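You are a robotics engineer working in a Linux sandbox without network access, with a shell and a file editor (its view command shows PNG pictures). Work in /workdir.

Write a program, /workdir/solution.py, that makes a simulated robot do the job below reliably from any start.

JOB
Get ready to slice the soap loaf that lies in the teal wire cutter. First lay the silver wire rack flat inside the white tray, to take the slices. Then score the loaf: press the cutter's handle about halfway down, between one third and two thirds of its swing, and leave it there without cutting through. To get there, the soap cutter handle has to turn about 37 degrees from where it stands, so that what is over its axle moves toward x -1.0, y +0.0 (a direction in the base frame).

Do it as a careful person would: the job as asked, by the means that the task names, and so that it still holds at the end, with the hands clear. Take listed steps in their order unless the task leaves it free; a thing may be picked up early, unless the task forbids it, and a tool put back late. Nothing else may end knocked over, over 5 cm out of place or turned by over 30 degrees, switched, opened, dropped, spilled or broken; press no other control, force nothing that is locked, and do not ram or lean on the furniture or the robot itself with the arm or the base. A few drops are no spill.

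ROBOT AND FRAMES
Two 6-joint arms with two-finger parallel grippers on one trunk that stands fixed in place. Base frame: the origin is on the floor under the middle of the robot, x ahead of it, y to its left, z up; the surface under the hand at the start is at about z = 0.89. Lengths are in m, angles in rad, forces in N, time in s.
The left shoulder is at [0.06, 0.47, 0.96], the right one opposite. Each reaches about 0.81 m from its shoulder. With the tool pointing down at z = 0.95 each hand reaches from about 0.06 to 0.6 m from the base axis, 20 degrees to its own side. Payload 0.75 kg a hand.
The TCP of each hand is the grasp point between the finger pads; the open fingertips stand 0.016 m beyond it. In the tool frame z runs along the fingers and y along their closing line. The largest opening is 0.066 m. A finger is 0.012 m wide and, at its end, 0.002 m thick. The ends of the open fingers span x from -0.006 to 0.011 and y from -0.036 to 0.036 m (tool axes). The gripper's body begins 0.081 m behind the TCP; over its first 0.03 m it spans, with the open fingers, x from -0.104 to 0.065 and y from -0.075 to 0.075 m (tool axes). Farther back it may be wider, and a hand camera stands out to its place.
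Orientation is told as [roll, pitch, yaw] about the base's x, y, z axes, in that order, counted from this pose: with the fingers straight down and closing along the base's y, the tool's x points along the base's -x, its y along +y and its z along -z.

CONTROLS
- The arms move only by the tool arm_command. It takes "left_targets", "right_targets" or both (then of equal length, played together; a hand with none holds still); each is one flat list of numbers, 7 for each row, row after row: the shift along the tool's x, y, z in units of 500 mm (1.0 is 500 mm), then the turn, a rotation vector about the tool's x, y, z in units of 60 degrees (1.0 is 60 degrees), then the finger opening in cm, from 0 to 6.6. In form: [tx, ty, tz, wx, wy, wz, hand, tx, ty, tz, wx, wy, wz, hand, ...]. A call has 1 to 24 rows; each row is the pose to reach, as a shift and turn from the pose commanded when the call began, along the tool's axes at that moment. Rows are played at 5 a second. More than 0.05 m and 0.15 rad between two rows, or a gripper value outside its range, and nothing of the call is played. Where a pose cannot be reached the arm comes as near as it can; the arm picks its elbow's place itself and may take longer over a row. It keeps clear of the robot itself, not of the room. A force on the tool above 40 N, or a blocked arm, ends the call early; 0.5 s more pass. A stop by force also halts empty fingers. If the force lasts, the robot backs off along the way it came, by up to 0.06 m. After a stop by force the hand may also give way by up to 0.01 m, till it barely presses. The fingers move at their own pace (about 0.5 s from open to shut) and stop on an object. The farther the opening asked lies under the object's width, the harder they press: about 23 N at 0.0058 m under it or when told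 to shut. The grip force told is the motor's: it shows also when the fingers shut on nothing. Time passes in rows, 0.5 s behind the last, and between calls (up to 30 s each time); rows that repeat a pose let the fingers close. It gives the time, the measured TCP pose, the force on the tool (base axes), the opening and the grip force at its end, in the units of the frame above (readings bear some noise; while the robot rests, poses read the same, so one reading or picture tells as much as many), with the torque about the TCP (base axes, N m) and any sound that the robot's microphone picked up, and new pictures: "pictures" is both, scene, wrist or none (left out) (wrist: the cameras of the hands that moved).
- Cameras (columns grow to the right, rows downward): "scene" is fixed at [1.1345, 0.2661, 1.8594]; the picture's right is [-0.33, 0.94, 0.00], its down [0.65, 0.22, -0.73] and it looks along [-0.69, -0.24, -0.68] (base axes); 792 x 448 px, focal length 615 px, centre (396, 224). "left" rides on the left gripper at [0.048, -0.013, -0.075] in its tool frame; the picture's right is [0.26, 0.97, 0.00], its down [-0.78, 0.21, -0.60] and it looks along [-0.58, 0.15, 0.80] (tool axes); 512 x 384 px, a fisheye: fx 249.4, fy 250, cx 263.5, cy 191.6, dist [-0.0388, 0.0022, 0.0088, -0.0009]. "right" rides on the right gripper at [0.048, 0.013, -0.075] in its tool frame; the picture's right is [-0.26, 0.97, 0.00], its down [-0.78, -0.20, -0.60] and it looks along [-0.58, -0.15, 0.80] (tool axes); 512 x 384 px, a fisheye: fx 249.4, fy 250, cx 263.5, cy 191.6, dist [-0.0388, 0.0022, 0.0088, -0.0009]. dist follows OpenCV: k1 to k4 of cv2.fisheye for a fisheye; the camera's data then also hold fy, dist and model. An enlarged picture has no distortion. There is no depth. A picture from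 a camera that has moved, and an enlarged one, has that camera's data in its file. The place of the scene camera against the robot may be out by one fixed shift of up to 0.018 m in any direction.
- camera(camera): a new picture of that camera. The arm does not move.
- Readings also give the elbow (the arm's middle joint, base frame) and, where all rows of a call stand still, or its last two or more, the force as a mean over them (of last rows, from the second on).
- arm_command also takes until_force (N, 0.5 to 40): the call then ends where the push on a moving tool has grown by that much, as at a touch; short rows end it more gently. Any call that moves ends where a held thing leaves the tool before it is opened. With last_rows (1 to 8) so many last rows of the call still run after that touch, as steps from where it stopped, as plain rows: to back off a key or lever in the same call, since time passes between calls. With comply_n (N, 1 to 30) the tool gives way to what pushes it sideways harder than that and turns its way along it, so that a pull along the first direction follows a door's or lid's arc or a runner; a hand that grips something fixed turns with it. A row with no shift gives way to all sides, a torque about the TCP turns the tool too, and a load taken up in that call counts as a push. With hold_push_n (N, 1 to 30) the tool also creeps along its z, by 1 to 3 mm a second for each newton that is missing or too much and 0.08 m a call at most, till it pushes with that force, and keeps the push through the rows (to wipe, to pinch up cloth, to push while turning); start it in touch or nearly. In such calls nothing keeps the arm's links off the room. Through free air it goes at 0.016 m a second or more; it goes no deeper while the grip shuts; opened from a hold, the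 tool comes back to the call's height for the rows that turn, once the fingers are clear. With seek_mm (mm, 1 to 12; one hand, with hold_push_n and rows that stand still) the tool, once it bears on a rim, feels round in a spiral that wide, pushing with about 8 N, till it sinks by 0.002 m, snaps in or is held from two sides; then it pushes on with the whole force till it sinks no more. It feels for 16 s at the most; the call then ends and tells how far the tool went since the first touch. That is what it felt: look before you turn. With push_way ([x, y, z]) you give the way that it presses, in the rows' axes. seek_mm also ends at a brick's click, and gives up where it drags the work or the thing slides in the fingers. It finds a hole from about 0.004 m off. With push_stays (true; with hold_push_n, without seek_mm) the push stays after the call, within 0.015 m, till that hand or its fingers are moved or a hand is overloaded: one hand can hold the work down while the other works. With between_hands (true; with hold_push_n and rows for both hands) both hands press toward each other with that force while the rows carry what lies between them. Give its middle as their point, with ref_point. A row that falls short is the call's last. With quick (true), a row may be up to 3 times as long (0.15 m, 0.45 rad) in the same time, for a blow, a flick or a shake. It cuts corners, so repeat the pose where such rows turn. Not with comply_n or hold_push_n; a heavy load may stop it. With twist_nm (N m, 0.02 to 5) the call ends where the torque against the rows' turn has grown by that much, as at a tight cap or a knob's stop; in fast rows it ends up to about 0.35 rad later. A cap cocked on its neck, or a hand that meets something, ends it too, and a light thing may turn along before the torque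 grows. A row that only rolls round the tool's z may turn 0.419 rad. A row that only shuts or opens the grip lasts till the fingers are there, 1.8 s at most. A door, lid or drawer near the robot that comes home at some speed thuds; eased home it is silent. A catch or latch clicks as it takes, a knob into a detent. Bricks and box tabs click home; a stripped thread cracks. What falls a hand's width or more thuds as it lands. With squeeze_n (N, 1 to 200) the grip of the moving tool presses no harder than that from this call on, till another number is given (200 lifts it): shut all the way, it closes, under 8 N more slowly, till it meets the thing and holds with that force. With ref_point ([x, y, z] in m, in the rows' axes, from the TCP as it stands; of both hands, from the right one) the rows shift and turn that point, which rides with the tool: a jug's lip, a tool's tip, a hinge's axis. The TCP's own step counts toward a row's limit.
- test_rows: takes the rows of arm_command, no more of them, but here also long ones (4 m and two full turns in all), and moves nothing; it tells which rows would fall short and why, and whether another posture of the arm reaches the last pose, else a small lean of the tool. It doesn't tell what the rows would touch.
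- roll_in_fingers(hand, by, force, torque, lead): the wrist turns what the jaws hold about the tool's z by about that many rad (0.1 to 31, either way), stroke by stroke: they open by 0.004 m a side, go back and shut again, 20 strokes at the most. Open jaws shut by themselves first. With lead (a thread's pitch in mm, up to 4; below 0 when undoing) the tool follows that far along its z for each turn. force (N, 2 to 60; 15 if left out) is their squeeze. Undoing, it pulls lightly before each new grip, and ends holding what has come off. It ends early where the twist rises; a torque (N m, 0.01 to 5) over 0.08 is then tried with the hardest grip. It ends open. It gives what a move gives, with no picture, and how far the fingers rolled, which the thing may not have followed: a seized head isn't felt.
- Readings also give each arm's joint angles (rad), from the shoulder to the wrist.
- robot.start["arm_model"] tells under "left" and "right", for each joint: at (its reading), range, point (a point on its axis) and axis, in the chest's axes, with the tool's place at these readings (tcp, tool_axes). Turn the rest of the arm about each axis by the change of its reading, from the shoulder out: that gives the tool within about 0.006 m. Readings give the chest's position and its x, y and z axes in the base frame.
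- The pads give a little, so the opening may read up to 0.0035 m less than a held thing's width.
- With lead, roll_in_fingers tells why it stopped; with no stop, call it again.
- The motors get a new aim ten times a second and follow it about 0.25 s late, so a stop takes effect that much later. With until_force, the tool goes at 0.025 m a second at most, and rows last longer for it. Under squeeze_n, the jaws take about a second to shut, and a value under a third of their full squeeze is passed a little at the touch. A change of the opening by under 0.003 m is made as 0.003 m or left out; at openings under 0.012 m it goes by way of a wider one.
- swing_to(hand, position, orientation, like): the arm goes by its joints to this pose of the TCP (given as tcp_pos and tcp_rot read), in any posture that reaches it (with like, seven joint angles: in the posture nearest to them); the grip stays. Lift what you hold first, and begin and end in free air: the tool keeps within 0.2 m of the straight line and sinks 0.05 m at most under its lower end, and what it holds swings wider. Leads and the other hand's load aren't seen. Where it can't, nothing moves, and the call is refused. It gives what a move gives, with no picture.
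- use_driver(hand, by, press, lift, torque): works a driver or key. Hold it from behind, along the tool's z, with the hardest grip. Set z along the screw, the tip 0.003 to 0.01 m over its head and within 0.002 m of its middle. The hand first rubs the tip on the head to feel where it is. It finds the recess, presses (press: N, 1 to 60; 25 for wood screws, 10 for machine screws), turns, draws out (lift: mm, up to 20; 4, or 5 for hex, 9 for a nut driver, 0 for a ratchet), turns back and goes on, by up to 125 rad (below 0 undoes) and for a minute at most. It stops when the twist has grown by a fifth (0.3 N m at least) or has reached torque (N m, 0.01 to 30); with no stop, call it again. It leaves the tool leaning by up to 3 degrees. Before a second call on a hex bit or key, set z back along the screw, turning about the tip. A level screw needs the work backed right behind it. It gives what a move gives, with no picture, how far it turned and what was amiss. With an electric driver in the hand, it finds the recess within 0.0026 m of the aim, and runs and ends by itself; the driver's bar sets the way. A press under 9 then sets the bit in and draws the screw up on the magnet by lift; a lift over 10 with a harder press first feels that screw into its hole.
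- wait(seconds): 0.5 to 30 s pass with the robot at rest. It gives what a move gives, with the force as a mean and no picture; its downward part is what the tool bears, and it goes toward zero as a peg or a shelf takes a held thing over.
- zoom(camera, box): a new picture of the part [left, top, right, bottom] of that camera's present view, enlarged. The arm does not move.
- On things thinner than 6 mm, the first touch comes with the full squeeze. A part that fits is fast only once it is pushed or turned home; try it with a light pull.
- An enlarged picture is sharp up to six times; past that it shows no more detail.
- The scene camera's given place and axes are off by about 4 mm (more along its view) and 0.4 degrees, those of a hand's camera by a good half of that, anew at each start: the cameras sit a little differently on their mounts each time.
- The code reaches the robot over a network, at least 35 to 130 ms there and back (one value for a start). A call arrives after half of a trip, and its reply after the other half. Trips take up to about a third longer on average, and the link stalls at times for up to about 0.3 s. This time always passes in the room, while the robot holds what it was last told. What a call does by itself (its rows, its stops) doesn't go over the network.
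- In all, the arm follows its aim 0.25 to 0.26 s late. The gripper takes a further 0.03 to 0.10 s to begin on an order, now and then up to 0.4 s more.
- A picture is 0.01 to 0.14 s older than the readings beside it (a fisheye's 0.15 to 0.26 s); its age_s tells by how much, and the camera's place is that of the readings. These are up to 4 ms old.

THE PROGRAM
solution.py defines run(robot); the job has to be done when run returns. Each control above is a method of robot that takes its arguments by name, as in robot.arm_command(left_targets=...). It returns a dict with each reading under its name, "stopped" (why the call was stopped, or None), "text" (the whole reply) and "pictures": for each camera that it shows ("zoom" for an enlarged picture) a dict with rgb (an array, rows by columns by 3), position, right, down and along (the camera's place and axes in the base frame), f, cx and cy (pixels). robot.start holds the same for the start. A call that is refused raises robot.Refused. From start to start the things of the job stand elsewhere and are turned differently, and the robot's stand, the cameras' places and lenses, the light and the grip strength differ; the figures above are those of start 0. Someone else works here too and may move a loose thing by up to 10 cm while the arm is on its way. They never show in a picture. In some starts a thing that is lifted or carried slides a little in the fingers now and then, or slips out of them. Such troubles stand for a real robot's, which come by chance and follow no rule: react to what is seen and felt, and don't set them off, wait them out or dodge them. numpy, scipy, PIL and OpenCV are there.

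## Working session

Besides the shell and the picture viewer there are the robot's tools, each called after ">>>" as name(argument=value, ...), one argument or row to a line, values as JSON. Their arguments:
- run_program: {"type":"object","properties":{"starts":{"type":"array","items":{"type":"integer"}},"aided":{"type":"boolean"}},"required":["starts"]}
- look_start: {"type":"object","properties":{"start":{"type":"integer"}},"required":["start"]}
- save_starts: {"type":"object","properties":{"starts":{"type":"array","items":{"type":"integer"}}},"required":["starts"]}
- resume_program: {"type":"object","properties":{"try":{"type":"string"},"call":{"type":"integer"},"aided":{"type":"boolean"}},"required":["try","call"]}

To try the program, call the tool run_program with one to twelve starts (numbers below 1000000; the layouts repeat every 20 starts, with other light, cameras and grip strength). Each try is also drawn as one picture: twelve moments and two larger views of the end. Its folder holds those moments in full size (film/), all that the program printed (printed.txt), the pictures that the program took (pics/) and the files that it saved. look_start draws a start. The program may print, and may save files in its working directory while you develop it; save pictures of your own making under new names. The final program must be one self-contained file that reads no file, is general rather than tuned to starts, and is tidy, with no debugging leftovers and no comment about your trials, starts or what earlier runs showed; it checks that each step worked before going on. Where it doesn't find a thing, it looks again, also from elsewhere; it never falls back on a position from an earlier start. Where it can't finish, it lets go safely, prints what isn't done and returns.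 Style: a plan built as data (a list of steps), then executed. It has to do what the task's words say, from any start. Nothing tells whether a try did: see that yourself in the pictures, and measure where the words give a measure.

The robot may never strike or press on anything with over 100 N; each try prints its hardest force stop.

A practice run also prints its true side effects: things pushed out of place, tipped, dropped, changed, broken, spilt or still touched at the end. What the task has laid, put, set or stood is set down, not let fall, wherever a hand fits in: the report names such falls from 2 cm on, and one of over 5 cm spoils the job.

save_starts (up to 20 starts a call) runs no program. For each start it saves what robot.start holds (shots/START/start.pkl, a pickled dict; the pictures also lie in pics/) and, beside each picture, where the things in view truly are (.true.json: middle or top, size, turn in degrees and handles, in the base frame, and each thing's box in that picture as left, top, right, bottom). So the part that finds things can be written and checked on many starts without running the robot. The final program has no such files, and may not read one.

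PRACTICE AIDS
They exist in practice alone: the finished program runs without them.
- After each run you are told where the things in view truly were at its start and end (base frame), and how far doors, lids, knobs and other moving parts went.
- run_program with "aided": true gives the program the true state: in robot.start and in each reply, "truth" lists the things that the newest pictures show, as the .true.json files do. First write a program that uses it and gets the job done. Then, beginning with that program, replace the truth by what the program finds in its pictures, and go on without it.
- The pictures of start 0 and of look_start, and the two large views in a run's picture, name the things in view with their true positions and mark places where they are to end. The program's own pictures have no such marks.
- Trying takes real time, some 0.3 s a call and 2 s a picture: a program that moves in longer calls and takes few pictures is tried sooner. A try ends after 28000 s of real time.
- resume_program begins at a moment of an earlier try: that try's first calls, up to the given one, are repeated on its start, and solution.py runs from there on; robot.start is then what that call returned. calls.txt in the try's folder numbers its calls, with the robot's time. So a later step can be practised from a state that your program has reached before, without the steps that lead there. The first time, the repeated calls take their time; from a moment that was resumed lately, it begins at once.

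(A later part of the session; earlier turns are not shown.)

```bash
cd /workdir; cat > dump.py <<'E'
import json,pickle
for s in range(20):
    seen={}
    for c in ['scene','left','right']:
        for t in json.load(open(f'shots/{s}/pics/000_{c}.true.json'))['things']:
            t.pop('box',None)
            seen[json.dumps(t)]=t
    print('==',s)
    st=pickle.load(open(f'shots/{s}/start.pkl','rb'))
    print(st['left_tcp_pos'],st['right_tcp_pos'],st['chest position'] if 'chest position' in st else '', st['pictures']['scene']['position'], st['pictures']['scene']['along'])
    for t in sorted(seen.values(),key=lambda t:t['name']):
        if 'trigger' in t['name']: continue
        print('  ',t['name'],{k:v for k,v in t.items() if k not in('name','moves','tilt')})
print(st.keys())
print(st['text'])
print(st['arm_model'])
E
python3 dump.py
```

```text
== 0
[0.3003, 0.4703, 1.1579] [0.3005, -0.4706, 1.1583] [-0.0, -0.0001, 0.96] [1.1345 0.2661 1.8594] [-0.6893 -0.2399 -0.6836]
   alcohol spray bottle {'centre': [0.38, -0.59, 1.002], 'size': [0.099, 0.052, 0.225], 'yaw': -90.0, 'foot_top_z': [0.89, 1.115]}
   drying tray {'centre': [0.39, -0.25, 0.901], 'size': [0.33, 0.23, 0.022], 'yaw': 90.0, 'foot_top_z': [0.89, 0.912]}
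   scrap tub {'centre': [0.4, 0.79, 0.93], 'size': [0.15, 0.15, 0.08], 'yaw': 93.0, 'foot_top_z': [0.89, 0.97]}
   soap cutter handle {'centre': [0.636, 0.15, 1.049], 'handles': [[0.599, 0.15, 1.185]], 'axis': [0.0, 1.0, 0.0], 'pivot': [0.6, 0.15, 0.931], 'now': 74.0, 'shut_open': [0.0, 74.0]}
   soap loaf {'centre': [0.442, 0.554, 0.939], 'size': [0.256, 0.063, 0.098], 'yaw': -166.0, 'foot_top_z': [0.89, 0.987]}
   soap loaf {'centre': [0.471, 0.461, 0.939], 'size': [0.256, 0.063, 0.098], 'yaw': -166.0, 'foot_top_z': [0.89, 0.987]}
   soap loaf {'centre': [0.519, 0.153, 0.954], 'size': [0.256, 0.063, 0.098], 'yaw': 90.0, 'foot_top_z': [0.923, 0.986]}
   white drying tray {'top': [0.39, -0.25, 0.894], 'size': [0.318, 0.218], 'yaw': 90.0}
   wire drying rack {'centre': [0.649, -0.273, 0.901], 'size': [0.253, 0.114, 0.022], 'yaw': -99.0, 'foot_top_z': [0.89, 0.912]}
== 1
[0.3007, 0.4702, 1.158] [0.3006, -0.47, 1.1584] [0.0002, 0.0001, 0.9601] [ 1.1647 -0.3593  1.7882] [-0.6815  0.2422 -0.6905]
   alcohol spray bottle {'centre': [0.38, -0.64, 1.002], 'size': [0.099, 0.052, 0.225], 'yaw': -90.0, 'foot_top_z': [0.89, 1.115]}
   drying tray {'centre': [0.39, -0.3, 0.901], 'size': [0.33, 0.23, 0.022], 'yaw': 90.0, 'foot_top_z': [0.89, 0.912]}
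   scrap tub {'centre': [0.4, 0.74, 0.93], 'size': [0.15, 0.15, 0.08], 'yaw': 93.0, 'foot_top_z': [0.89, 0.97]}
   soap cutter handle {'centre': [0.636, 0.1, 1.049], 'handles': [[0.599, 0.1, 1.185]], 'axis': [0.0, 1.0, 0.0], 'pivot': [0.6, 0.1, 0.931], 'now': 74.0, 'shut_open': [0.0, 74.0]}
   soap loaf {'centre': [0.442, 0.504, 0.939], 'size': [0.256, 0.063, 0.098], 'yaw': -166.0, 'foot_top_z': [0.89, 0.987]}
   soap loaf {'centre': [0.471, 0.411, 0.939], 'size': [0.256, 0.063, 0.098], 'yaw': -166.0, 'foot_top_z': [0.89, 0.987]}
   white drying tray {'top': [0.39, -0.3, 0.894], 'size': [0.318, 0.218], 'yaw': 90.0}
   wire drying rack {'centre': [0.697, -0.253, 0.901], 'size': [0.253, 0.114, 0.022], 'yaw': -92.0, 'foot_top_z': [0.89, 0.912]}
== 2
[0.3005, 0.4695, 1.1581] [0.3002, -0.4702, 1.1584] [0.0, -0.0001, 0.9599] [ 1.0437 -0.0901  2.0246] [-0.5273  0.0551 -0.8479]
   alcohol spray bottle {'centre': [0.38, -0.64, 1.002], 'size': [0.099, 0.052, 0.225], 'yaw': -90.0, 'foot_top_z': [0.89, 1.115]}
   drying tray {'centre': [0.39, -0.3, 0.901], 'size': [0.33, 0.23, 0.022], 'yaw': 90.0, 'foot_top_z': [0.89, 0.912]}
   eighth wire peg {'centre': [0.559, 0.163, 1.138], 'handles': [[0.559, 0.163, 1.138]], 'axis': [0.28, 0.0, -0.96], 'pivot': [0.563, 0.163, 1.123], 'now': -0.0, 'shut_open': [0.0, 360.0]}
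   scrap tub {'centre': [0.4, 0.74, 0.93], 'size': [0.15, 0.15, 0.08], 'yaw': 93.0, 'foot_top_z': [0.89, 0.97]}
   seventh wire peg {'centre': [0.559, 0.134, 1.138], 'handles': [[0.559, 0.134, 1.138]], 'axis': [0.28, 0.0, -0.96], 'pivot': [0.563, 0.134, 1.123], 'now': -0.0, 'shut_open': [0.0, 360.0]}
   soap cutter handle {'centre': [0.636, 0.1, 1.049], 'handles': [[0.599, 0.1, 1.185]], 'axis': [0.0, 1.0, 0.0], 'pivot': [0.6, 0.1, 0.931], 'now': 74.0, 'shut_open': [0.0, 74.0]}
   soap loaf {'centre': [0.442, 0.504, 0.939], 'size': [0.256, 0.063, 0.098], 'yaw': -166.0, 'foot_top_z': [0.89, 0.987]}
   soap loaf {'centre': [0.471, 0.411, 0.939], 'size': [0.256, 0.063, 0.098], 'yaw': -166.0, 'foot_top_z': [0.89, 0.987]}
   tenth wire peg {'centre': [0.559, 0.22, 1.138], 'handles': [[0.559, 0.22, 1.138]], 'axis': [0.28, 0.0, -0.96], 'pivot': [0.563, 0.22, 1.123], 'now': -0.0, 'shut_open': [0.0, 360.0]}
   white drying tray {'top': [0.39, -0.3, 0.894], 'size': [0.318, 0.218], 'yaw': 90.0}
   wire drying rack {'centre': [0.676, -0.294, 0.901], 'size': [0.253, 0.114, 0.022], 'yaw': -82.0, 'foot_top_z': [0.89, 0.912]}
== 3
[0.3002, 0.4705, 1.1583] [0.3009, -0.4699, 1.158] [0.0, 0.0001, 0.96] [ 0.8824 -0.5914  1.8006] [-0.4835  0.5138 -0.7087]
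   alcohol spray bottle {'centre': [0.38, -0.54, 1.002], 'size': [0.099, 0.052, 0.225], 'yaw': -90.0, 'foot_top_z': [0.89, 1.115]}
   drying tray {'centre': [0.376, -0.272, 0.901], 'size': [0.33, 0.23, 0.022], 'yaw': -94.0, 'foot_top_z': [0.89, 0.912]}
   eleventh wire peg {'centre': [0.559, 0.348, 1.138], 'handles': [[0.559, 0.348, 1.138]], 'axis': [0.28, 0.0, -0.96], 'pivot': [0.563, 0.348, 1.123], 'now': -0.0, 'shut_open': [0.0, 360.0]}
   fifth wire peg {'centre': [0.559, 0.177, 1.138], 'handles': [[0.559, 0.177, 1.138]], 'axis': [0.28, 0.0, -0.96], 'pivot': [0.563, 0.177, 1.123], 'now': 0.0, 'shut_open': [0.0, 360.0]}
   fourth wire peg {'centre': [0.559, 0.148, 1.138], 'handles': [[0.559, 0.148, 1.138]], 'axis': [0.28, 0.0, -0.96], 'pivot': [0.563, 0.148, 1.123], 'now': -0.0, 'shut_open': [0.0, 360.0]}
   seventh wire peg {'centre': [0.559, 0.234, 1.138], 'handles': [[0.559, 0.234, 1.138]], 'axis': [0.28, 0.0, -0.96], 'pivot': [0.563, 0.234, 1.123], 'now': -0.0, 'shut_open': [0.0, 360.0]}
   sixth wire peg {'centre': [0.559, 0.205, 1.138], 'handles': [[0.559, 0.206, 1.138]], 'axis': [0.28, 0.0, -0.96], 'pivot': [0.563, 0.206, 1.123], 'now': 0.0, 'shut_open': [0.0, 360.0]}
   soap cutter handle {'centre': [0.636, 0.2, 1.049], 'handles': [[0.599, 0.2, 1.185]], 'axis': [0.0, 1.0, 0.0], 'pivot': [0.6, 0.2, 0.931], 'now': 74.0, 'shut_open': [0.0, 74.0]}
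   soap loaf {'centre': [0.471, 0.511, 0.939], 'size': [0.256, 0.063, 0.098], 'yaw': -166.0, 'foot_top_z': [0.89, 0.987]}
   soap loaf {'centre': [0.442, 0.604, 0.939], 'size': [0.256, 0.063, 0.098], 'yaw': -166.0, 'foot_top_z': [0.89, 0.987]}
   soap loaf {'centre': [0.519, 0.203, 0.954], 'size': [0.256, 0.063, 0.098], 'yaw': 90.0, 'foot_top_z': [0.923, 0.986]}
   tenth wire peg {'centre': [0.559, 0.32, 1.138], 'handles': [[0.559, 0.32, 1.138]], 'axis': [0.28, 0.0, -0.96], 'pivot': [0.563, 0.32, 1.123], 'now': -0.0, 'shut_open': [0.0, 360.0]}
   white drying tray {'top': [0.376, -0.272, 0.894], 'size': [0.318, 0.218], 'yaw': -94.0}
   wire drying rack {'centre': [0.635, -0.175, 0.901], 'size': [0.253, 0.114, 0.022], 'yaw': 84.0, 'foot_top_z': [0.89, 0.912]}
   wire soap cutter {'centre': [0.474, 0.2, 0.922], 'size': [0.398, 0.278, 0.064], 'yaw': 90.0, 'foot_top_z': [0.89, 0.953]}
== 4
[0.3002, 0.4704, 1.1582] [0.3008, -0.4697, 1.1584] [-0.0, 0.0001, 0.9601] [ 0.6969 -0.584   2.0088] [-0.2514  0.4373 -0.8635]
   alcohol spray bottle {'centre': [0.38, -0.64, 1.002], 'size': [0.099, 0.052, 0.225], 'yaw': -90.0, 'foot_top_z': [0.89, 1.115]}
   drying tray {'centre': [0.4, -0.337, 0.901], 'size': [0.33, 0.23, 0.022], 'yaw': -108.0, 'foot_top_z': [0.89, 0.912]}
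   ninth wire peg {'centre': [0.559, 0.191, 1.138], 'handles': [[0.559, 0.191, 1.138]], 'axis': [0.28, 0.0, -0.96], 'pivot': [0.563, 0.191, 1.123], 'now': 0.0, 'shut_open': [0.0, 360.0]}
   scrap tub {'centre': [0.4, 0.74, 0.93], 'size': [0.15, 0.15, 0.08], 'yaw': 93.0, 'foot_top_z': [0.89, 0.97]}
   sixth wire peg {'centre': [0.559, 0.105, 1.138], 'handles': [[0.559, 0.106, 1.138]], 'axis': [0.28, 0.0, -0.96], 'pivot': [0.563, 0.106, 1.123], 'now': 0.0, 'shut_open': [0.0, 360.0]}
   soap cutter handle {'centre': [0.636, 0.1, 1.049], 'handles': [[0.599, 0.1, 1.185]], 'axis': [0.0, 1.0, 0.0], 'pivot': [0.6, 0.1, 0.931], 'now': 74.0, 'shut_open': [0.0, 74.0]}
   soap loaf {'centre': [0.442, 0.504, 0.939], 'size': [0.256, 0.063, 0.098], 'yaw': -166.0, 'foot_top_z': [0.89, 0.987]}
   soap loaf {'centre': [0.471, 0.411, 0.939], 'size': [0.256, 0.063, 0.098], 'yaw': -166.0, 'foot_top_z': [0.89, 0.987]}
   white drying tray {'top': [0.4, -0.337, 0.894], 'size': [0.318, 0.218], 'yaw': -108.0}
   wire drying rack {'centre': [0.669, -0.308, 0.901], 'size': [0.253, 0.114, 0.022], 'yaw': 84.0, 'foot_top_z': [0.89, 0.912]}
== 5
[0.3002, 0.4698, 1.1579] [0.3003, -0.4706, 1.1584] [0.0, -0.0, 0.9601] [0.8521 0.5414 1.894 ] [-0.3841 -0.5393 -0.7494]
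   alcohol spray bottle {'centre': [0.38, -0.54, 1.002], 'size': [0.099, 0.052, 0.225], 'yaw': -90.0, 'foot_top_z': [0.89, 1.115]}
   drying tray {'centre': [0.39, -0.2, 0.901], 'size': [0.33, 0.23, 0.022], 'yaw': 90.0, 'foot_top_z': [0.89, 0.912]}
   eighth wire peg {'centre': [0.559, 0.263, 1.138], 'handles': [[0.559, 0.263, 1.138]], 'axis': [0.28, 0.0, -0.96], 'pivot': [0.563, 0.263, 1.123], 'now': -0.0, 'shut_open': [0.0, 360.0]}
   eleventh wire peg {'centre': [0.559, 0.348, 1.138], 'handles': [[0.559, 0.348, 1.138]], 'axis': [0.28, 0.0, -0.96], 'pivot': [0.563, 0.348, 1.123], 'now': -0.0, 'shut_open': [0.0, 360.0]}
   fifth wire peg {'centre': [0.559, 0.177, 1.138], 'handles': [[0.559, 0.177, 1.138]], 'axis': [0.28, 0.0, -0.96], 'pivot': [0.563, 0.177, 1.123], 'now': 0.0, 'shut_open': [0.0, 360.0]}
   ninth wire peg {'centre': [0.559, 0.291, 1.138], 'handles': [[0.559, 0.291, 1.138]], 'axis': [0.28, 0.0, -0.96], 'pivot': [0.563, 0.291, 1.123], 'now': 0.0, 'shut_open': [0.0, 360.0]}
   seventh wire peg {'centre': [0.559, 0.234, 1.138], 'handles': [[0.559, 0.234, 1.138]], 'axis': [0.28, 0.0, -0.96], 'pivot': [0.563, 0.234, 1.123], 'now': -0.0, 'shut_open': [0.0, 360.0]}
   sixth wire peg {'centre': [0.559, 0.205, 1.138], 'handles': [[0.559, 0.206, 1.138]], 'axis': [0.28, 0.0, -0.96], 'pivot': [0.563, 0.206, 1.123], 'now': 0.0, 'shut_open': [0.0, 360.0]}
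   soap cutter handle {'centre': [0.636, 0.2, 1.049], 'handles': [[0.599, 0.2, 1.185]], 'axis': [0.0, 1.0, 0.0], 'pivot': [0.6, 0.2, 0.931], 'now': 74.0, 'shut_open': [0.0, 74.0]}
   soap loaf {'centre': [0.471, 0.511, 0.939], 'size': [0.256, 0.063, 0.098], 'yaw': -166.0, 'foot_top_z': [0.89, 0.987]}
   soap loaf {'centre': [0.442, 0.604, 0.939], 'size': [0.256, 0.063, 0.098], 'yaw': -166.0, 'foot_top_z': [0.89, 0.987]}
   soap loaf {'centre': [0.519, 0.203, 0.954], 'size': [0.256, 0.063, 0.098], 'yaw': 90.0, 'foot_top_z': [0.923, 0.986]}
   tenth wire peg {'centre': [0.559, 0.32, 1.138], 'handles': [[0.559, 0.32, 1.138]], 'axis': [0.28, 0.0, -0.96], 'pivot': [0.563, 0.32, 1.123], 'now': -0.0, 'shut_open': [0.0, 360.0]}
   white drying tray {'top': [0.39, -0.2, 0.894], 'size': [0.318, 0.218], 'yaw': 90.0}
   wire drying rack {'centre': [0.706, -0.147, 0.901], 'size': [0.253, 0.114, 0.022], 'yaw': -53.0, 'foot_top_z': [0.89, 0.912]}
== 6
[0.3004, 0.47, 1.1585] [0.3006, -0.4702, 1.1581] [-0.0001, -0.0, 0.9599] [ 1.2895 -0.1607  1.6997] [-0.7879  0.1143 -0.6052]
   alcohol spray bottle {'centre': [0.38, -0.49, 1.002], 'size': [0.099, 0.052, 0.225], 'yaw': -90.0, 'foot_top_z': [0.89, 1.115]}
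   eighth wire peg {'centre': [0.559, 0.313, 1.138], 'handles': [[0.559, 0.313, 1.138]], 'axis': [0.28, 0.0, -0.96], 'pivot': [0.563, 0.313, 1.123], 'now': -0.0, 'shut_open': [0.0, 360.0]}
   eleventh wire peg {'centre': [0.559, 0.398, 1.138], 'handles': [[0.559, 0.398, 1.138]], 'axis': [0.28, 0.0, -0.96], 'pivot': [0.563, 0.398, 1.123], 'now': -0.0, 'shut_open': [0.0, 360.0]}
   fourth wire peg {'centre': [0.559, 0.198, 1.138], 'handles': [[0.559, 0.198, 1.138]], 'axis': [0.28, 0.0, -0.96], 'pivot': [0.563, 0.198, 1.123], 'now': -0.0, 'shut_open': [0.0, 360.0]}
   ninth wire peg {'centre': [0.559, 0.341, 1.138], 'handles': [[0.559, 0.341, 1.138]], 'axis': [0.28, 0.0, -0.96], 'pivot': [0.563, 0.341, 1.123], 'now': 0.0, 'shut_open': [0.0, 360.0]}
   seventh wire peg {'centre': [0.559, 0.284, 1.138], 'handles': [[0.559, 0.284, 1.138]], 'axis': [0.28, 0.0, -0.96], 'pivot': [0.563, 0.284, 1.123], 'now': -0.0, 'shut_open': [0.0, 360.0]}
   sixth wire peg {'centre': [0.559, 0.255, 1.138], 'handles': [[0.559, 0.256, 1.138]], 'axis': [0.28, 0.0, -0.96], 'pivot': [0.563, 0.256, 1.123], 'now': 0.0, 'shut_open': [0.0, 360.0]}
   soap cutter handle {'centre': [0.636, 0.25, 1.049], 'handles': [[0.599, 0.25, 1.185]], 'axis': [0.0, 1.0, 0.0], 'pivot': [0.6, 0.25, 0.931], 'now': 74.0, 'shut_open': [0.0, 74.0]}
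   soap loaf {'centre': [0.471, 0.561, 0.939], 'size': [0.256, 0.063, 0.098], 'yaw': -166.0, 'foot_top_z': [0.89, 0.987]}
   soap loaf {'centre': [0.442, 0.654, 0.939], 'size': [0.256, 0.063, 0.098], 'yaw': -166.0, 'foot_top_z': [0.89, 0.987]}
   soap loaf {'centre': [0.519, 0.253, 0.954], 'size': [0.256, 0.063, 0.098], 'yaw': 90.0, 'foot_top_z': [0.923, 0.986]}
   tenth wire peg {'centre': [0.559, 0.37, 1.138], 'handles': [[0.559, 0.37, 1.138]], 'axis': [0.28, 0.0, -0.96], 'pivot': [0.563, 0.37, 1.123], 'now': -0.0, 'shut_open': [0.0, 360.0]}
   white drying tray {'top': [0.383, -0.183, 0.894], 'size': [0.318, 0.218], 'yaw': 92.0}
   wire drying rack {'centre': [0.661, -0.229, 0.901], 'size': [0.253, 0.114, 0.022], 'yaw': -23.0, 'foot_top_z': [0.89, 0.912]}
   wire soap cutter {'centre': [0.474, 0.25, 0.922], 'size': [0.398, 0.278, 0.064], 'yaw': 90.0, 'foot_top_z': [0.89, 0.953]}
== 7
[0.3, 0.4699, 1.1582] [0.3006, -0.4702, 1.1585] [0.0003, -0.0002, 0.96] [1.137  0.1286 1.928 ] [-0.6573 -0.113  -0.7451]
   alcohol spray bottle {'centre': [0.38, -0.64, 1.002], 'size': [0.099, 0.052, 0.225], 'yaw': -90.0, 'foot_top_z': [0.89, 1.115]}
   drying tray {'centre': [0.422, -0.295, 0.901], 'size': [0.33, 0.23, 0.022], 'yaw': 88.0, 'foot_top_z': [0.89, 0.912]}
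   scrap tub {'centre': [0.4, 0.74, 0.93], 'size': [0.15, 0.15, 0.08], 'yaw': 93.0, 'foot_top_z': [0.89, 0.97]}
   soap cutter handle {'centre': [0.636, 0.1, 1.049], 'handles': [[0.599, 0.1, 1.185]], 'axis': [0.0, 1.0, 0.0], 'pivot': [0.6, 0.1, 0.931], 'now': 74.0, 'shut_open': [0.0, 74.0]}
   soap loaf {'centre': [0.442, 0.504, 0.939], 'size': [0.256, 0.063, 0.098], 'yaw': -166.0, 'foot_top_z': [0.89, 0.987]}
   soap loaf {'centre': [0.471, 0.411, 0.939], 'size': [0.256, 0.063, 0.098], 'yaw': -166.0, 'foot_top_z': [0.89, 0.987]}
   white drying tray {'top': [0.422, -0.295, 0.894], 'size': [0.318, 0.218], 'yaw': 88.0}
   wire drying rack {'centre': [0.652, -0.292, 0.901], 'size': [0.253, 0.114, 0.022], 'yaw': 101.0, 'foot_top_z': [0.89, 0.912]}
== 8
[0.3004, 0.4701, 1.1587] [0.3003, -0.4703, 1.1584] [-0.0002, -0.0001, 0.9599] [ 0.9766 -0.4411  1.9229] [-0.468   0.3574 -0.8083]
   alcohol spray bottle {'centre': [0.38, -0.59, 1.002], 'size': [0.099, 0.052, 0.225], 'yaw': -90.0, 'foot_top_z': [0.89, 1.115]}
   drying tray {'centre': [0.39, -0.25, 0.901], 'size': [0.33, 0.23, 0.022], 'yaw': 90.0, 'foot_top_z': [0.89, 0.912]}
   scrap tub {'centre': [0.4, 0.79, 0.93], 'size': [0.15, 0.15, 0.08], 'yaw': 93.0, 'foot_top_z': [0.89, 0.97]}
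   soap cutter handle {'centre': [0.636, 0.15, 1.049], 'handles': [[0.599, 0.15, 1.185]], 'axis': [0.0, 1.0, 0.0], 'pivot': [0.6, 0.15, 0.931], 'now': 74.0, 'shut_open': [0.0, 74.0]}
   soap loaf {'centre': [0.442, 0.554, 0.939], 'size': [0.256, 0.063, 0.098], 'yaw': -166.0, 'foot_top_z': [0.89, 0.987]}
   soap loaf {'centre': [0.471, 0.461, 0.939], 'size': [0.256, 0.063, 0.098], 'yaw': -166.0, 'foot_top_z': [0.89, 0.987]}
   soap loaf {'centre': [0.519, 0.153, 0.954], 'size': [0.256, 0.063, 0.098], 'yaw': 90.0, 'foot_top_z': [0.923, 0.986]}
< truncated lines 117-150 >
...256, 0.063, 0.098], 'yaw': -166.0, 'foot_top_z': [0.89, 0.987]}
   soap loaf {'centre': [0.519, 0.203, 0.954], 'size': [0.256, 0.063, 0.098], 'yaw': 90.0, 'foot_top_z': [0.923, 0.986]}
   tenth wire peg {'centre': [0.559, 0.32, 1.138], 'handles': [[0.559, 0.32, 1.138]], 'axis': [0.28, 0.0, -0.96], 'pivot': [0.563, 0.32, 1.123], 'now': -0.0, 'shut_open': [0.0, 360.0]}
   third wire peg {'centre': [0.559, 0.12, 1.138], 'handles': [[0.559, 0.12, 1.138]], 'axis': [0.28, 0.0, -0.96], 'pivot': [0.563, 0.12, 1.123], 'now': -0.0, 'shut_open': [0.0, 360.0]}
   white drying tray {'top': [0.39, -0.2, 0.894], 'size': [0.318, 0.218], 'yaw': 90.0}
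   wire drying rack {'centre': [0.663, -0.086, 0.901], 'size': [0.253, 0.114, 0.022], 'yaw': -176.0, 'foot_top_z': [0.89, 0.912]}
   wire soap cutter {'centre': [0.474, 0.2, 0.922], 'size': [0.398, 0.278, 0.064], 'yaw': 90.0, 'foot_top_z': [0.89, 0.953]}
== 12
[0.3006, 0.4705, 1.1582] [0.3002, -0.47, 1.1586] [0.0002, -0.0002, 0.96] [ 0.8195 -0.7772  1.6894] [-0.4235  0.6608 -0.6197]
   alcohol spray bottle {'centre': [0.38, -0.64, 1.002], 'size': [0.099, 0.052, 0.225], 'yaw': -90.0, 'foot_top_z': [0.89, 1.115]}
   drying tray {'centre': [0.359, -0.305, 0.901], 'size': [0.33, 0.23, 0.022], 'yaw': -85.0, 'foot_top_z': [0.89, 0.912]}
   scrap tub {'centre': [0.4, 0.74, 0.93], 'size': [0.15, 0.15, 0.08], 'yaw': 93.0, 'foot_top_z': [0.89, 0.97]}
   sixth wire peg {'centre': [0.559, 0.105, 1.138], 'handles': [[0.559, 0.106, 1.138]], 'axis': [0.28, 0.0, -0.96], 'pivot': [0.563, 0.106, 1.123], 'now': 0.0, 'shut_open': [0.0, 360.0]}
   soap cutter handle {'centre': [0.636, 0.1, 1.049], 'handles': [[0.599, 0.1, 1.185]], 'axis': [0.0, 1.0, 0.0], 'pivot': [0.6, 0.1, 0.931], 'now': 74.0, 'shut_open': [0.0, 74.0]}
   soap loaf {'centre': [0.442, 0.504, 0.939], 'size': [0.256, 0.063, 0.098], 'yaw': -166.0, 'foot_top_z': [0.89, 0.987]}
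   soap loaf {'centre': [0.471, 0.411, 0.939], 'size': [0.256, 0.063, 0.098], 'yaw': -166.0, 'foot_top_z': [0.89, 0.987]}
   white drying tray {'top': [0.359, -0.305, 0.894], 'size': [0.318, 0.218], 'yaw': -85.0}
   wire drying rack {'centre': [0.652, -0.235, 0.901], 'size': [0.253, 0.114, 0.022], 'yaw': 150.0, 'foot_top_z': [0.89, 0.912]}
== 13
[0.3005, 0.4706, 1.1582] [0.3003, -0.4698, 1.1588] [-0.0001, -0.0001, 0.9602] [ 0.9749 -0.9541  2.0542] [-0.3967  0.583  -0.709 ]
   alcohol spray bottle {'centre': [0.38, -0.64, 1.002], 'size': [0.099, 0.052, 0.225], 'yaw': -90.0, 'foot_top_z': [0.89, 1.115]}
   drying tray {'centre': [0.39, -0.3, 0.901], 'size': [0.33, 0.23, 0.022], 'yaw': 90.0, 'foot_top_z': [0.89, 0.912]}
   scrap tub {'centre': [0.4, 0.74, 0.93], 'size': [0.15, 0.15, 0.08], 'yaw': 93.0, 'foot_top_z': [0.89, 0.97]}
   seventh wire peg {'centre': [0.559, 0.134, 1.138], 'handles': [[0.559, 0.134, 1.138]], 'axis': [0.28, 0.0, -0.96], 'pivot': [0.563, 0.134, 1.123], 'now': -0.0, 'shut_open': [0.0, 360.0]}
   sixth wire peg {'centre': [0.559, 0.105, 1.138], 'handles': [[0.559, 0.106, 1.138]], 'axis': [0.28, 0.0, -0.96], 'pivot': [0.563, 0.106, 1.123], 'now': 0.0, 'shut_open': [0.0, 360.0]}
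   soap cutter handle {'centre': [0.636, 0.1, 1.049], 'handles': [[0.599, 0.1, 1.185]], 'axis': [0.0, 1.0, 0.0], 'pivot': [0.6, 0.1, 0.931], 'now': 74.0, 'shut_open': [0.0, 74.0]}
   soap loaf {'centre': [0.442, 0.504, 0.939], 'size': [0.256, 0.063, 0.098], 'yaw': -166.0, 'foot_top_z': [0.89, 0.987]}
   soap loaf {'centre': [0.471, 0.411, 0.939], 'size': [0.256, 0.063, 0.098], 'yaw': -166.0, 'foot_top_z': [0.89, 0.987]}
   tenth wire peg {'centre': [0.559, 0.22, 1.138], 'handles': [[0.559, 0.22, 1.138]], 'axis': [0.28, 0.0, -0.96], 'pivot': [0.563, 0.22, 1.123], 'now': -0.0, 'shut_open': [0.0, 360.0]}
   white drying tray {'top': [0.39, -0.3, 0.894], 'size': [0.318, 0.218], 'yaw': 90.0}
   wire drying rack {'centre': [0.684, -0.299, 0.901], 'size': [0.253, 0.114, 0.022], 'yaw': -22.0, 'foot_top_z': [0.89, 0.912]}
== 14
[0.3004, 0.4706, 1.1579] [0.3002, -0.4703, 1.1585] [0.0001, 0.0001, 0.96] [1.0839 0.1392 1.9237] [-0.641  -0.1062 -0.7602]
   alcohol spray bottle {'centre': [0.38, -0.64, 1.002], 'size': [0.099, 0.052, 0.225], 'yaw': -90.0, 'foot_top_z': [0.89, 1.115]}
   drying tray {'centre': [0.369, -0.334, 0.901], 'size': [0.33, 0.23, 0.022], 'yaw': -87.0, 'foot_top_z': [0.89, 0.912]}
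   scrap tub {'centre': [0.4, 0.74, 0.93], 'size': [0.15, 0.15, 0.08], 'yaw': 93.0, 'foot_top_z': [0.89, 0.97]}
   seventh wire peg {'centre': [0.559, 0.134, 1.138], 'handles': [[0.559, 0.134, 1.138]], 'axis': [0.28, 0.0, -0.96], 'pivot': [0.563, 0.134, 1.123], 'now': -0.0, 'shut_open': [0.0, 360.0]}
   soap cutter handle {'centre': [0.636, 0.1, 1.049], 'handles': [[0.599, 0.1, 1.185]], 'axis': [0.0, 1.0, 0.0], 'pivot': [0.6, 0.1, 0.931], 'now': 74.0, 'shut_open': [0.0, 74.0]}
   soap loaf {'centre': [0.442, 0.504, 0.939], 'size': [0.256, 0.063, 0.098], 'yaw': -166.0, 'foot_top_z': [0.89, 0.987]}
   soap loaf {'centre': [0.471, 0.411, 0.939], 'size': [0.256, 0.063, 0.098], 'yaw': -166.0, 'foot_top_z': [0.89, 0.987]}
   white drying tray {'top': [0.369, -0.334, 0.894], 'size': [0.318, 0.218], 'yaw': -87.0}
   wire drying rack {'centre': [0.61, -0.25, 0.901], 'size': [0.253, 0.114, 0.022], 'yaw': -104.0, 'foot_top_z': [0.89, 0.912]}
== 15
[0.3004, 0.4698, 1.1576] [0.3003, -0.4702, 1.1588] [-0.0, 0.0003, 0.96] [1.2063 0.4658 1.7991] [-0.6962 -0.4332 -0.5724]
   alcohol spray bottle {'centre': [0.38, -0.64, 1.002], 'size': [0.099, 0.052, 0.225], 'yaw': -90.0, 'foot_top_z': [0.89, 1.115]}
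   drying tray {'centre': [0.39, -0.3, 0.901], 'size': [0.33, 0.23, 0.022], 'yaw': 90.0, 'foot_top_z': [0.89, 0.912]}
   scrap tub {'centre': [0.4, 0.74, 0.93], 'size': [0.15, 0.15, 0.08], 'yaw': 93.0, 'foot_top_z': [0.89, 0.97]}
   soap cutter handle {'centre': [0.636, 0.1, 1.049], 'handles': [[0.599, 0.1, 1.185]], 'axis': [0.0, 1.0, 0.0], 'pivot': [0.6, 0.1, 0.931], 'now': 74.0, 'shut_open': [0.0, 74.0]}
   soap loaf {'centre': [0.442, 0.504, 0.939], 'size': [0.256, 0.063, 0.098], 'yaw': -166.0, 'foot_top_z': [0.89, 0.987]}
   soap loaf {'centre': [0.471, 0.411, 0.939], 'size': [0.256, 0.063, 0.098], 'yaw': -166.0, 'foot_top_z': [0.89, 0.987]}
   white drying tray {'top': [0.39, -0.3, 0.894], 'size': [0.318, 0.218], 'yaw': 90.0}
   wire drying rack {'centre': [0.7, -0.302, 0.901], 'size': [0.253, 0.114, 0.022], 'yaw': -48.0, 'foot_top_z': [0.89, 0.912]}
== 16
[0.3002, 0.4702, 1.1578] [0.3, -0.4694, 1.1588] [-0.0002, -0.0001, 0.9601] [ 1.0966 -0.1795  2.0158] [-0.536   0.1028 -0.8379]
   alcohol spray bottle {'centre': [0.38, -0.64, 1.002], 'size': [0.099, 0.052, 0.225], 'yaw': -90.0, 'foot_top_z': [0.89, 1.115]}
   drying tray {'centre': [0.355, -0.321, 0.901], 'size': [0.33, 0.23, 0.022], 'yaw': 88.0, 'foot_top_z': [0.89, 0.912]}
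   scrap tub {'centre': [0.4, 0.74, 0.93], 'size': [0.15, 0.15, 0.08], 'yaw': 93.0, 'foot_top_z': [0.89, 0.97]}
   soap cutter handle {'centre': [0.636, 0.1, 1.049], 'handles': [[0.599, 0.1, 1.185]], 'axis': [0.0, 1.0, 0.0], 'pivot': [0.6, 0.1, 0.931], 'now': 74.0, 'shut_open': [0.0, 74.0]}
   soap loaf {'centre': [0.442, 0.504, 0.939], 'size': [0.256, 0.063, 0.098], 'yaw': -166.0, 'foot_top_z': [0.89, 0.987]}
   soap loaf {'centre': [0.471, 0.411, 0.939], 'size': [0.256, 0.063, 0.098], 'yaw': -166.0, 'foot_top_z': [0.89, 0.987]}
   white drying tray {'top': [0.355, -0.321, 0.894], 'size': [0.318, 0.218], 'yaw': 88.0}
   wire drying rack {'centre': [0.659, -0.358, 0.901], 'size': [0.253, 0.114, 0.022], 'yaw': -163.0, 'foot_top_z': [0.89, 0.912]}
== 17
[0.3004, 0.4696, 1.1581] [0.3004, -0.4696, 1.1585] [0.0001, 0.0001, 0.96] [ 1.4159 -0.5329  1.953 ] [-0.7068  0.307  -0.6373]
   alcohol spray bottle {'centre': [0.38, -0.59, 1.002], 'size': [0.099, 0.052, 0.225], 'yaw': -90.0, 'foot_top_z': [0.89, 1.115]}
   drying tray {'centre': [0.378, -0.295, 0.901], 'size': [0.33, 0.23, 0.022], 'yaw': 79.0, 'foot_top_z': [0.89, 0.912]}
   scrap tub {'centre': [0.4, 0.79, 0.93], 'size': [0.15, 0.15, 0.08], 'yaw': 93.0, 'foot_top_z': [0.89, 0.97]}
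   soap cutter handle {'centre': [0.636, 0.15, 1.049], 'handles': [[0.599, 0.15, 1.185]], 'axis': [0.0, 1.0, 0.0], 'pivot': [0.6, 0.15, 0.931], 'now': 74.0, 'shut_open': [0.0, 74.0]}
   soap loaf {'centre': [0.442, 0.554, 0.939], 'size': [0.256, 0.063, 0.098], 'yaw': -166.0, 'foot_top_z': [0.89, 0.987]}
   soap loaf {'centre': [0.471, 0.461, 0.939], 'size': [0.256, 0.063, 0.098], 'yaw': -166.0, 'foot_top_z': [0.89, 0.987]}
   soap loaf {'centre': [0.519, 0.153, 0.954], 'size': [0.256, 0.063, 0.098], 'yaw': 90.0, 'foot_top_z': [0.923, 0.986]}
   white drying tray {'top': [0.378, -0.295, 0.894], 'size': [0.318, 0.218], 'yaw': 79.0}
   wire drying rack {'centre': [0.676, -0.22, 0.901], 'size': [0.253, 0.114, 0.022], 'yaw': -103.0, 'foot_top_z': [0.89, 0.912]}
== 18
[0.3003, 0.4705, 1.158] [0.3007, -0.4696, 1.158] [0.0001, -0.0002, 0.96] [1.0633 0.311  1.9082] [-0.6033 -0.2622 -0.7532]
   alcohol spray bottle {'centre': [0.38, -0.54, 1.002], 'size': [0.099, 0.052, 0.225], 'yaw': -90.0, 'foot_top_z': [0.89, 1.115]}
   drying tray {'centre': [0.371, -0.223, 0.901], 'size': [0.33, 0.23, 0.022], 'yaw': -98.0, 'foot_top_z': [0.89, 0.912]}
   eighth wire peg {'centre': [0.559, 0.263, 1.138], 'handles': [[0.559, 0.263, 1.138]], 'axis': [0.28, 0.0, -0.96], 'pivot': [0.563, 0.263, 1.123], 'now': -0.0, 'shut_open': [0.0, 360.0]}
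   eleventh wire peg {'centre': [0.559, 0.348, 1.138], 'handles': [[0.559, 0.348, 1.138]], 'axis': [0.28, 0.0, -0.96], 'pivot': [0.563, 0.348, 1.123], 'now': -0.0, 'shut_open': [0.0, 360.0]}
   fourth wire peg {'centre': [0.559, 0.148, 1.138], 'handles': [[0.559, 0.148, 1.138]], 'axis': [0.28, 0.0, -0.96], 'pivot': [0.563, 0.148, 1.123], 'now': -0.0, 'shut_open': [0.0, 360.0]}
   seventh wire peg {'centre': [0.559, 0.234, 1.138], 'handles': [[0.559, 0.234, 1.138]], 'axis': [0.28, 0.0, -0.96], 'pivot': [0.563, 0.234, 1.123], 'now': -0.0, 'shut_open': [0.0, 360.0]}
   soap cutter handle {'centre': [0.636, 0.2, 1.049], 'handles': [[0.599, 0.2, 1.185]], 'axis': [0.0, 1.0, 0.0], 'pivot': [0.6, 0.2, 0.931], 'now': 74.0, 'shut_open': [0.0, 74.0]}
   soap loaf {'centre': [0.471, 0.511, 0.939], 'size': [0.256, 0.063, 0.098], 'yaw': -166.0, 'foot_top_z': [0.89, 0.987]}
   soap loaf {'centre': [0.442, 0.604, 0.939], 'size': [0.256, 0.063, 0.098], 'yaw': -166.0, 'foot_top_z': [0.89, 0.987]}
   soap loaf {'centre': [0.519, 0.203, 0.954], 'size': [0.256, 0.063, 0.098], 'yaw': 90.0, 'foot_top_z': [0.923, 0.986]}
   tenth wire peg {'centre': [0.559, 0.32, 1.138], 'handles': [[0.559, 0.32, 1.138]], 'axis': [0.28, 0.0, -0.96], 'pivot': [0.563, 0.32, 1.123], 'now': -0.0, 'shut_open': [0.0, 360.0]}
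   third wire peg {'centre': [0.559, 0.12, 1.138], 'handles': [[0.559, 0.12, 1.138]], 'axis': [0.28, 0.0, -0.96], 'pivot': [0.563, 0.12, 1.123], 'now': -0.0, 'shut_open': [0.0, 360.0]}
   white drying tray {'top': [0.371, -0.223, 0.894], 'size': [0.318, 0.218], 'yaw': -98.0}
   wire drying rack {'centre': [0.672, -0.217, 0.901], 'size': [0.253, 0.114, 0.022], 'yaw': -151.0, 'foot_top_z': [0.89, 0.912]}
   wire soap cutter {'centre': [0.474, 0.2, 0.922], 'size': [0.398, 0.278, 0.064], 'yaw': 90.0, 'foot_top_z': [0.89, 0.953]}
== 19
[0.3003, 0.4696, 1.1579] [0.3003, -0.4698, 1.1588] [0.0001, 0.0001, 0.9601] [1.1765 0.4018 1.8008] [-0.7108 -0.3713 -0.5974]
   alcohol spray bottle {'centre': [0.38, -0.64, 1.002], 'size': [0.099, 0.052, 0.225], 'yaw': -90.0, 'foot_top_z': [0.89, 1.115]}
   drying tray {'centre': [0.39, -0.3, 0.901], 'size': [0.33, 0.23, 0.022], 'yaw': 90.0, 'foot_top_z': [0.89, 0.912]}
   scrap tub {'centre': [0.4, 0.74, 0.93], 'size': [0.15, 0.15, 0.08], 'yaw': 93.0, 'foot_top_z': [0.89, 0.97]}
   soap cutter handle {'centre': [0.636, 0.1, 1.049], 'handles': [[0.599, 0.1, 1.185]], 'axis': [0.0, 1.0, 0.0], 'pivot': [0.6, 0.1, 0.931], 'now': 74.0, 'shut_open': [0.0, 74.0]}
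   soap loaf {'centre': [0.442, 0.504, 0.939], 'size': [0.256, 0.063, 0.098], 'yaw': -166.0, 'foot_top_z': [0.89, 0.987]}
   soap loaf {'centre': [0.471, 0.411, 0.939], 'size': [0.256, 0.063, 0.098], 'yaw': -166.0, 'foot_top_z': [0.89, 0.987]}
   white drying tray {'top': [0.39, -0.3, 0.894], 'size': [0.318, 0.218], 'yaw': 90.0}
   wire drying rack {'centre': [0.668, -0.293, 0.901], 'size': [0.253, 0.114, 0.022], 'yaw': -76.0, 'foot_top_z': [0.89, 0.912]}
dict_keys(['stopped', 'text', 'time_s', 'left_tcp_pos', 'left_tcp_rot', 'left_contact_force', 'left_moment', 'left_grip_width', 'left_finger_force', 'left_joint angles', 'left_elbow', 'right_tcp_pos', 'right_tcp_rot', 'right_contact_force', 'right_moment', 'right_grip_width', 'right_finger_force', 'right_joint angles', 'right_elbow', 'chest position', 'chest axes', 'pictures', 'arm_model'])
time_s: 0.0
left_tcp_pos: [0.3003, 0.4696, 1.1579]
left_tcp_rot: [0.002, 0.007, 0.002]
left_contact_force: [0.6, -0.9, 0.4]
left_moment: [0.01, -0.04, 0.03]
left_grip_width: 0.066
left_finger_force: 0.0
left_joint angles: [0.002, -0.337, 0.0, 1.585, -0.002, 1.901, 0.002]
left_elbow: [0.0169, 0.4697, 1.2628]
right_tcp_pos: [0.3003, -0.4698, 1.1588]
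right_tcp_rot: [0.002, 0.005, 0.004]
right_contact_force: [-0.7, -0.9, 0.6]
right_moment: [-0.02, -0.06, 0.01]
right_grip_width: 0.066
right_finger_force: 0.1
right_joint angles: [0.0, -0.337, 0.0, 1.583, 0.002, 1.901, -0.003]
right_elbow: [0.017, -0.4701, 1.263]
chest position: [0.0001, 0.0001, 0.9601]
chest axes: [[1.0, 0.0, 0.0], [0.0, 1.0, 0.0], [0.0, 0.0, 1.0]]
{'left': {'at': [0.00209, -0.33615, 0.0, 1.58511, -0.0014, 1.90084, 0.00192], 'range': [[-3.05433, 3.05433], [-1.81514, 1.22173], [0.0, 0.0], [0.03491, 3.10669], [-3.05433, 3.05433], [-1.8326, 2.19911], [-3.05433, 3.05433]], 'point': [[0.06, 0.47, -0.048], [0.06, 0.47, 0.0], [0.06, 0.47, 0.0], [0.0173, 0.4701, 0.3029], [0.207, 0.4697, 0.3661], [0.3019, 0.4695, 0.3977], [0.301, 0.4696, 0.293]], 'axis': [[0.0, 0.0, -1.0], [0.0022, 1.0, 0.0], [0.0, 0.0, 0.0], [0.0022, 1.0, 0.0], [-0.9487, 0.0021, -0.3163], [0.0017, 1.0, 0.0013], [0.0082, -0.0013, 1.0]], 'slides': [False, False, False, False, False, False, False], 'tcp': [0.3003, 0.4697, 0.198], 'tool_axes': [[-1.0, -0.001, 0.0074], [-0.001, 1.0, 0.0013], [-0.0074, 0.0013, -1.0]]}, 'right': {'at': [0.0, -0.33755, 0.0, 1.58284, 0.00122, 1.90136, -0.00297], 'range': [[-3.05433, 3.05433], [-1.81514, 1.22173], [0.0, 0.0], [0.03491, 3.10669], [-3.05433, 3.05433], [-1.8326, 2.19911], [-3.05433, 3.05433]], 'point': [[0.06, -0.47, -0.0481], [0.06, -0.47, 0.0], [0.06, -0.47, 0.0], [0.0169, -0.47, 0.3028], [0.2064, -0.47, 0.3667], [0.3011, -0.47, 0.3987], [0.3006, -0.4699, 0.2939]], 'axis': [[0.0, 0.0, 1.0], [-0.0001, 1.0, 0.0], [0.0, 0.0, 0.0], [-0.0001, 1.0, 0.0], [0.9475, 0.0001, 0.3197], [-0.0005, 1.0, 0.0012], [-0.0052, 0.0012, -1.0]], 'slides': [False, False, False, False, False, False, False], 'tcp': [0.3002, -0.4697, 0.1989], 'tool_axes': [[-1.0, -0.0027, 0.0044],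 [-0.0027, 1.0, 0.0012], [-0.0044, 0.0012, -1.0]]}}
```

```bash
cd /workdir; python3 -c "
import pickle,numpy as np
from PIL import Image
for g in range(4):
    ims=[pickle.load(open(f'shots/{s}/start.pkl','rb'))['pictures']['scene']['rgb'] for s in range(g*6,min(20,g*6+6))]
    print([i.shape for i in ims])
    W=Image.new('RGB',(792*2,448*3))
    for k,i in enumerate(ims): W.paste(Image.fromarray(np.array(i,dtype='uint8')),((k%2)*792,(k//2)*448))
    W.save(f'm{g}.png')
"
```

```text
[(448, 792, 3), (448, 792, 3), (448, 792, 3), (448, 792, 3), (448, 792, 3), (448, 792, 3)]
[(448, 792, 3), (448, 792, 3), (448, 792, 3), (448, 792, 3), (448, 792, 3), (448, 792, 3)]
[(448, 792, 3), (448, 792, 3), (448, 792, 3), (448, 792, 3), (448, 792, 3), (448, 792, 3)]
[(448, 792, 3), (448, 792, 3)]
```

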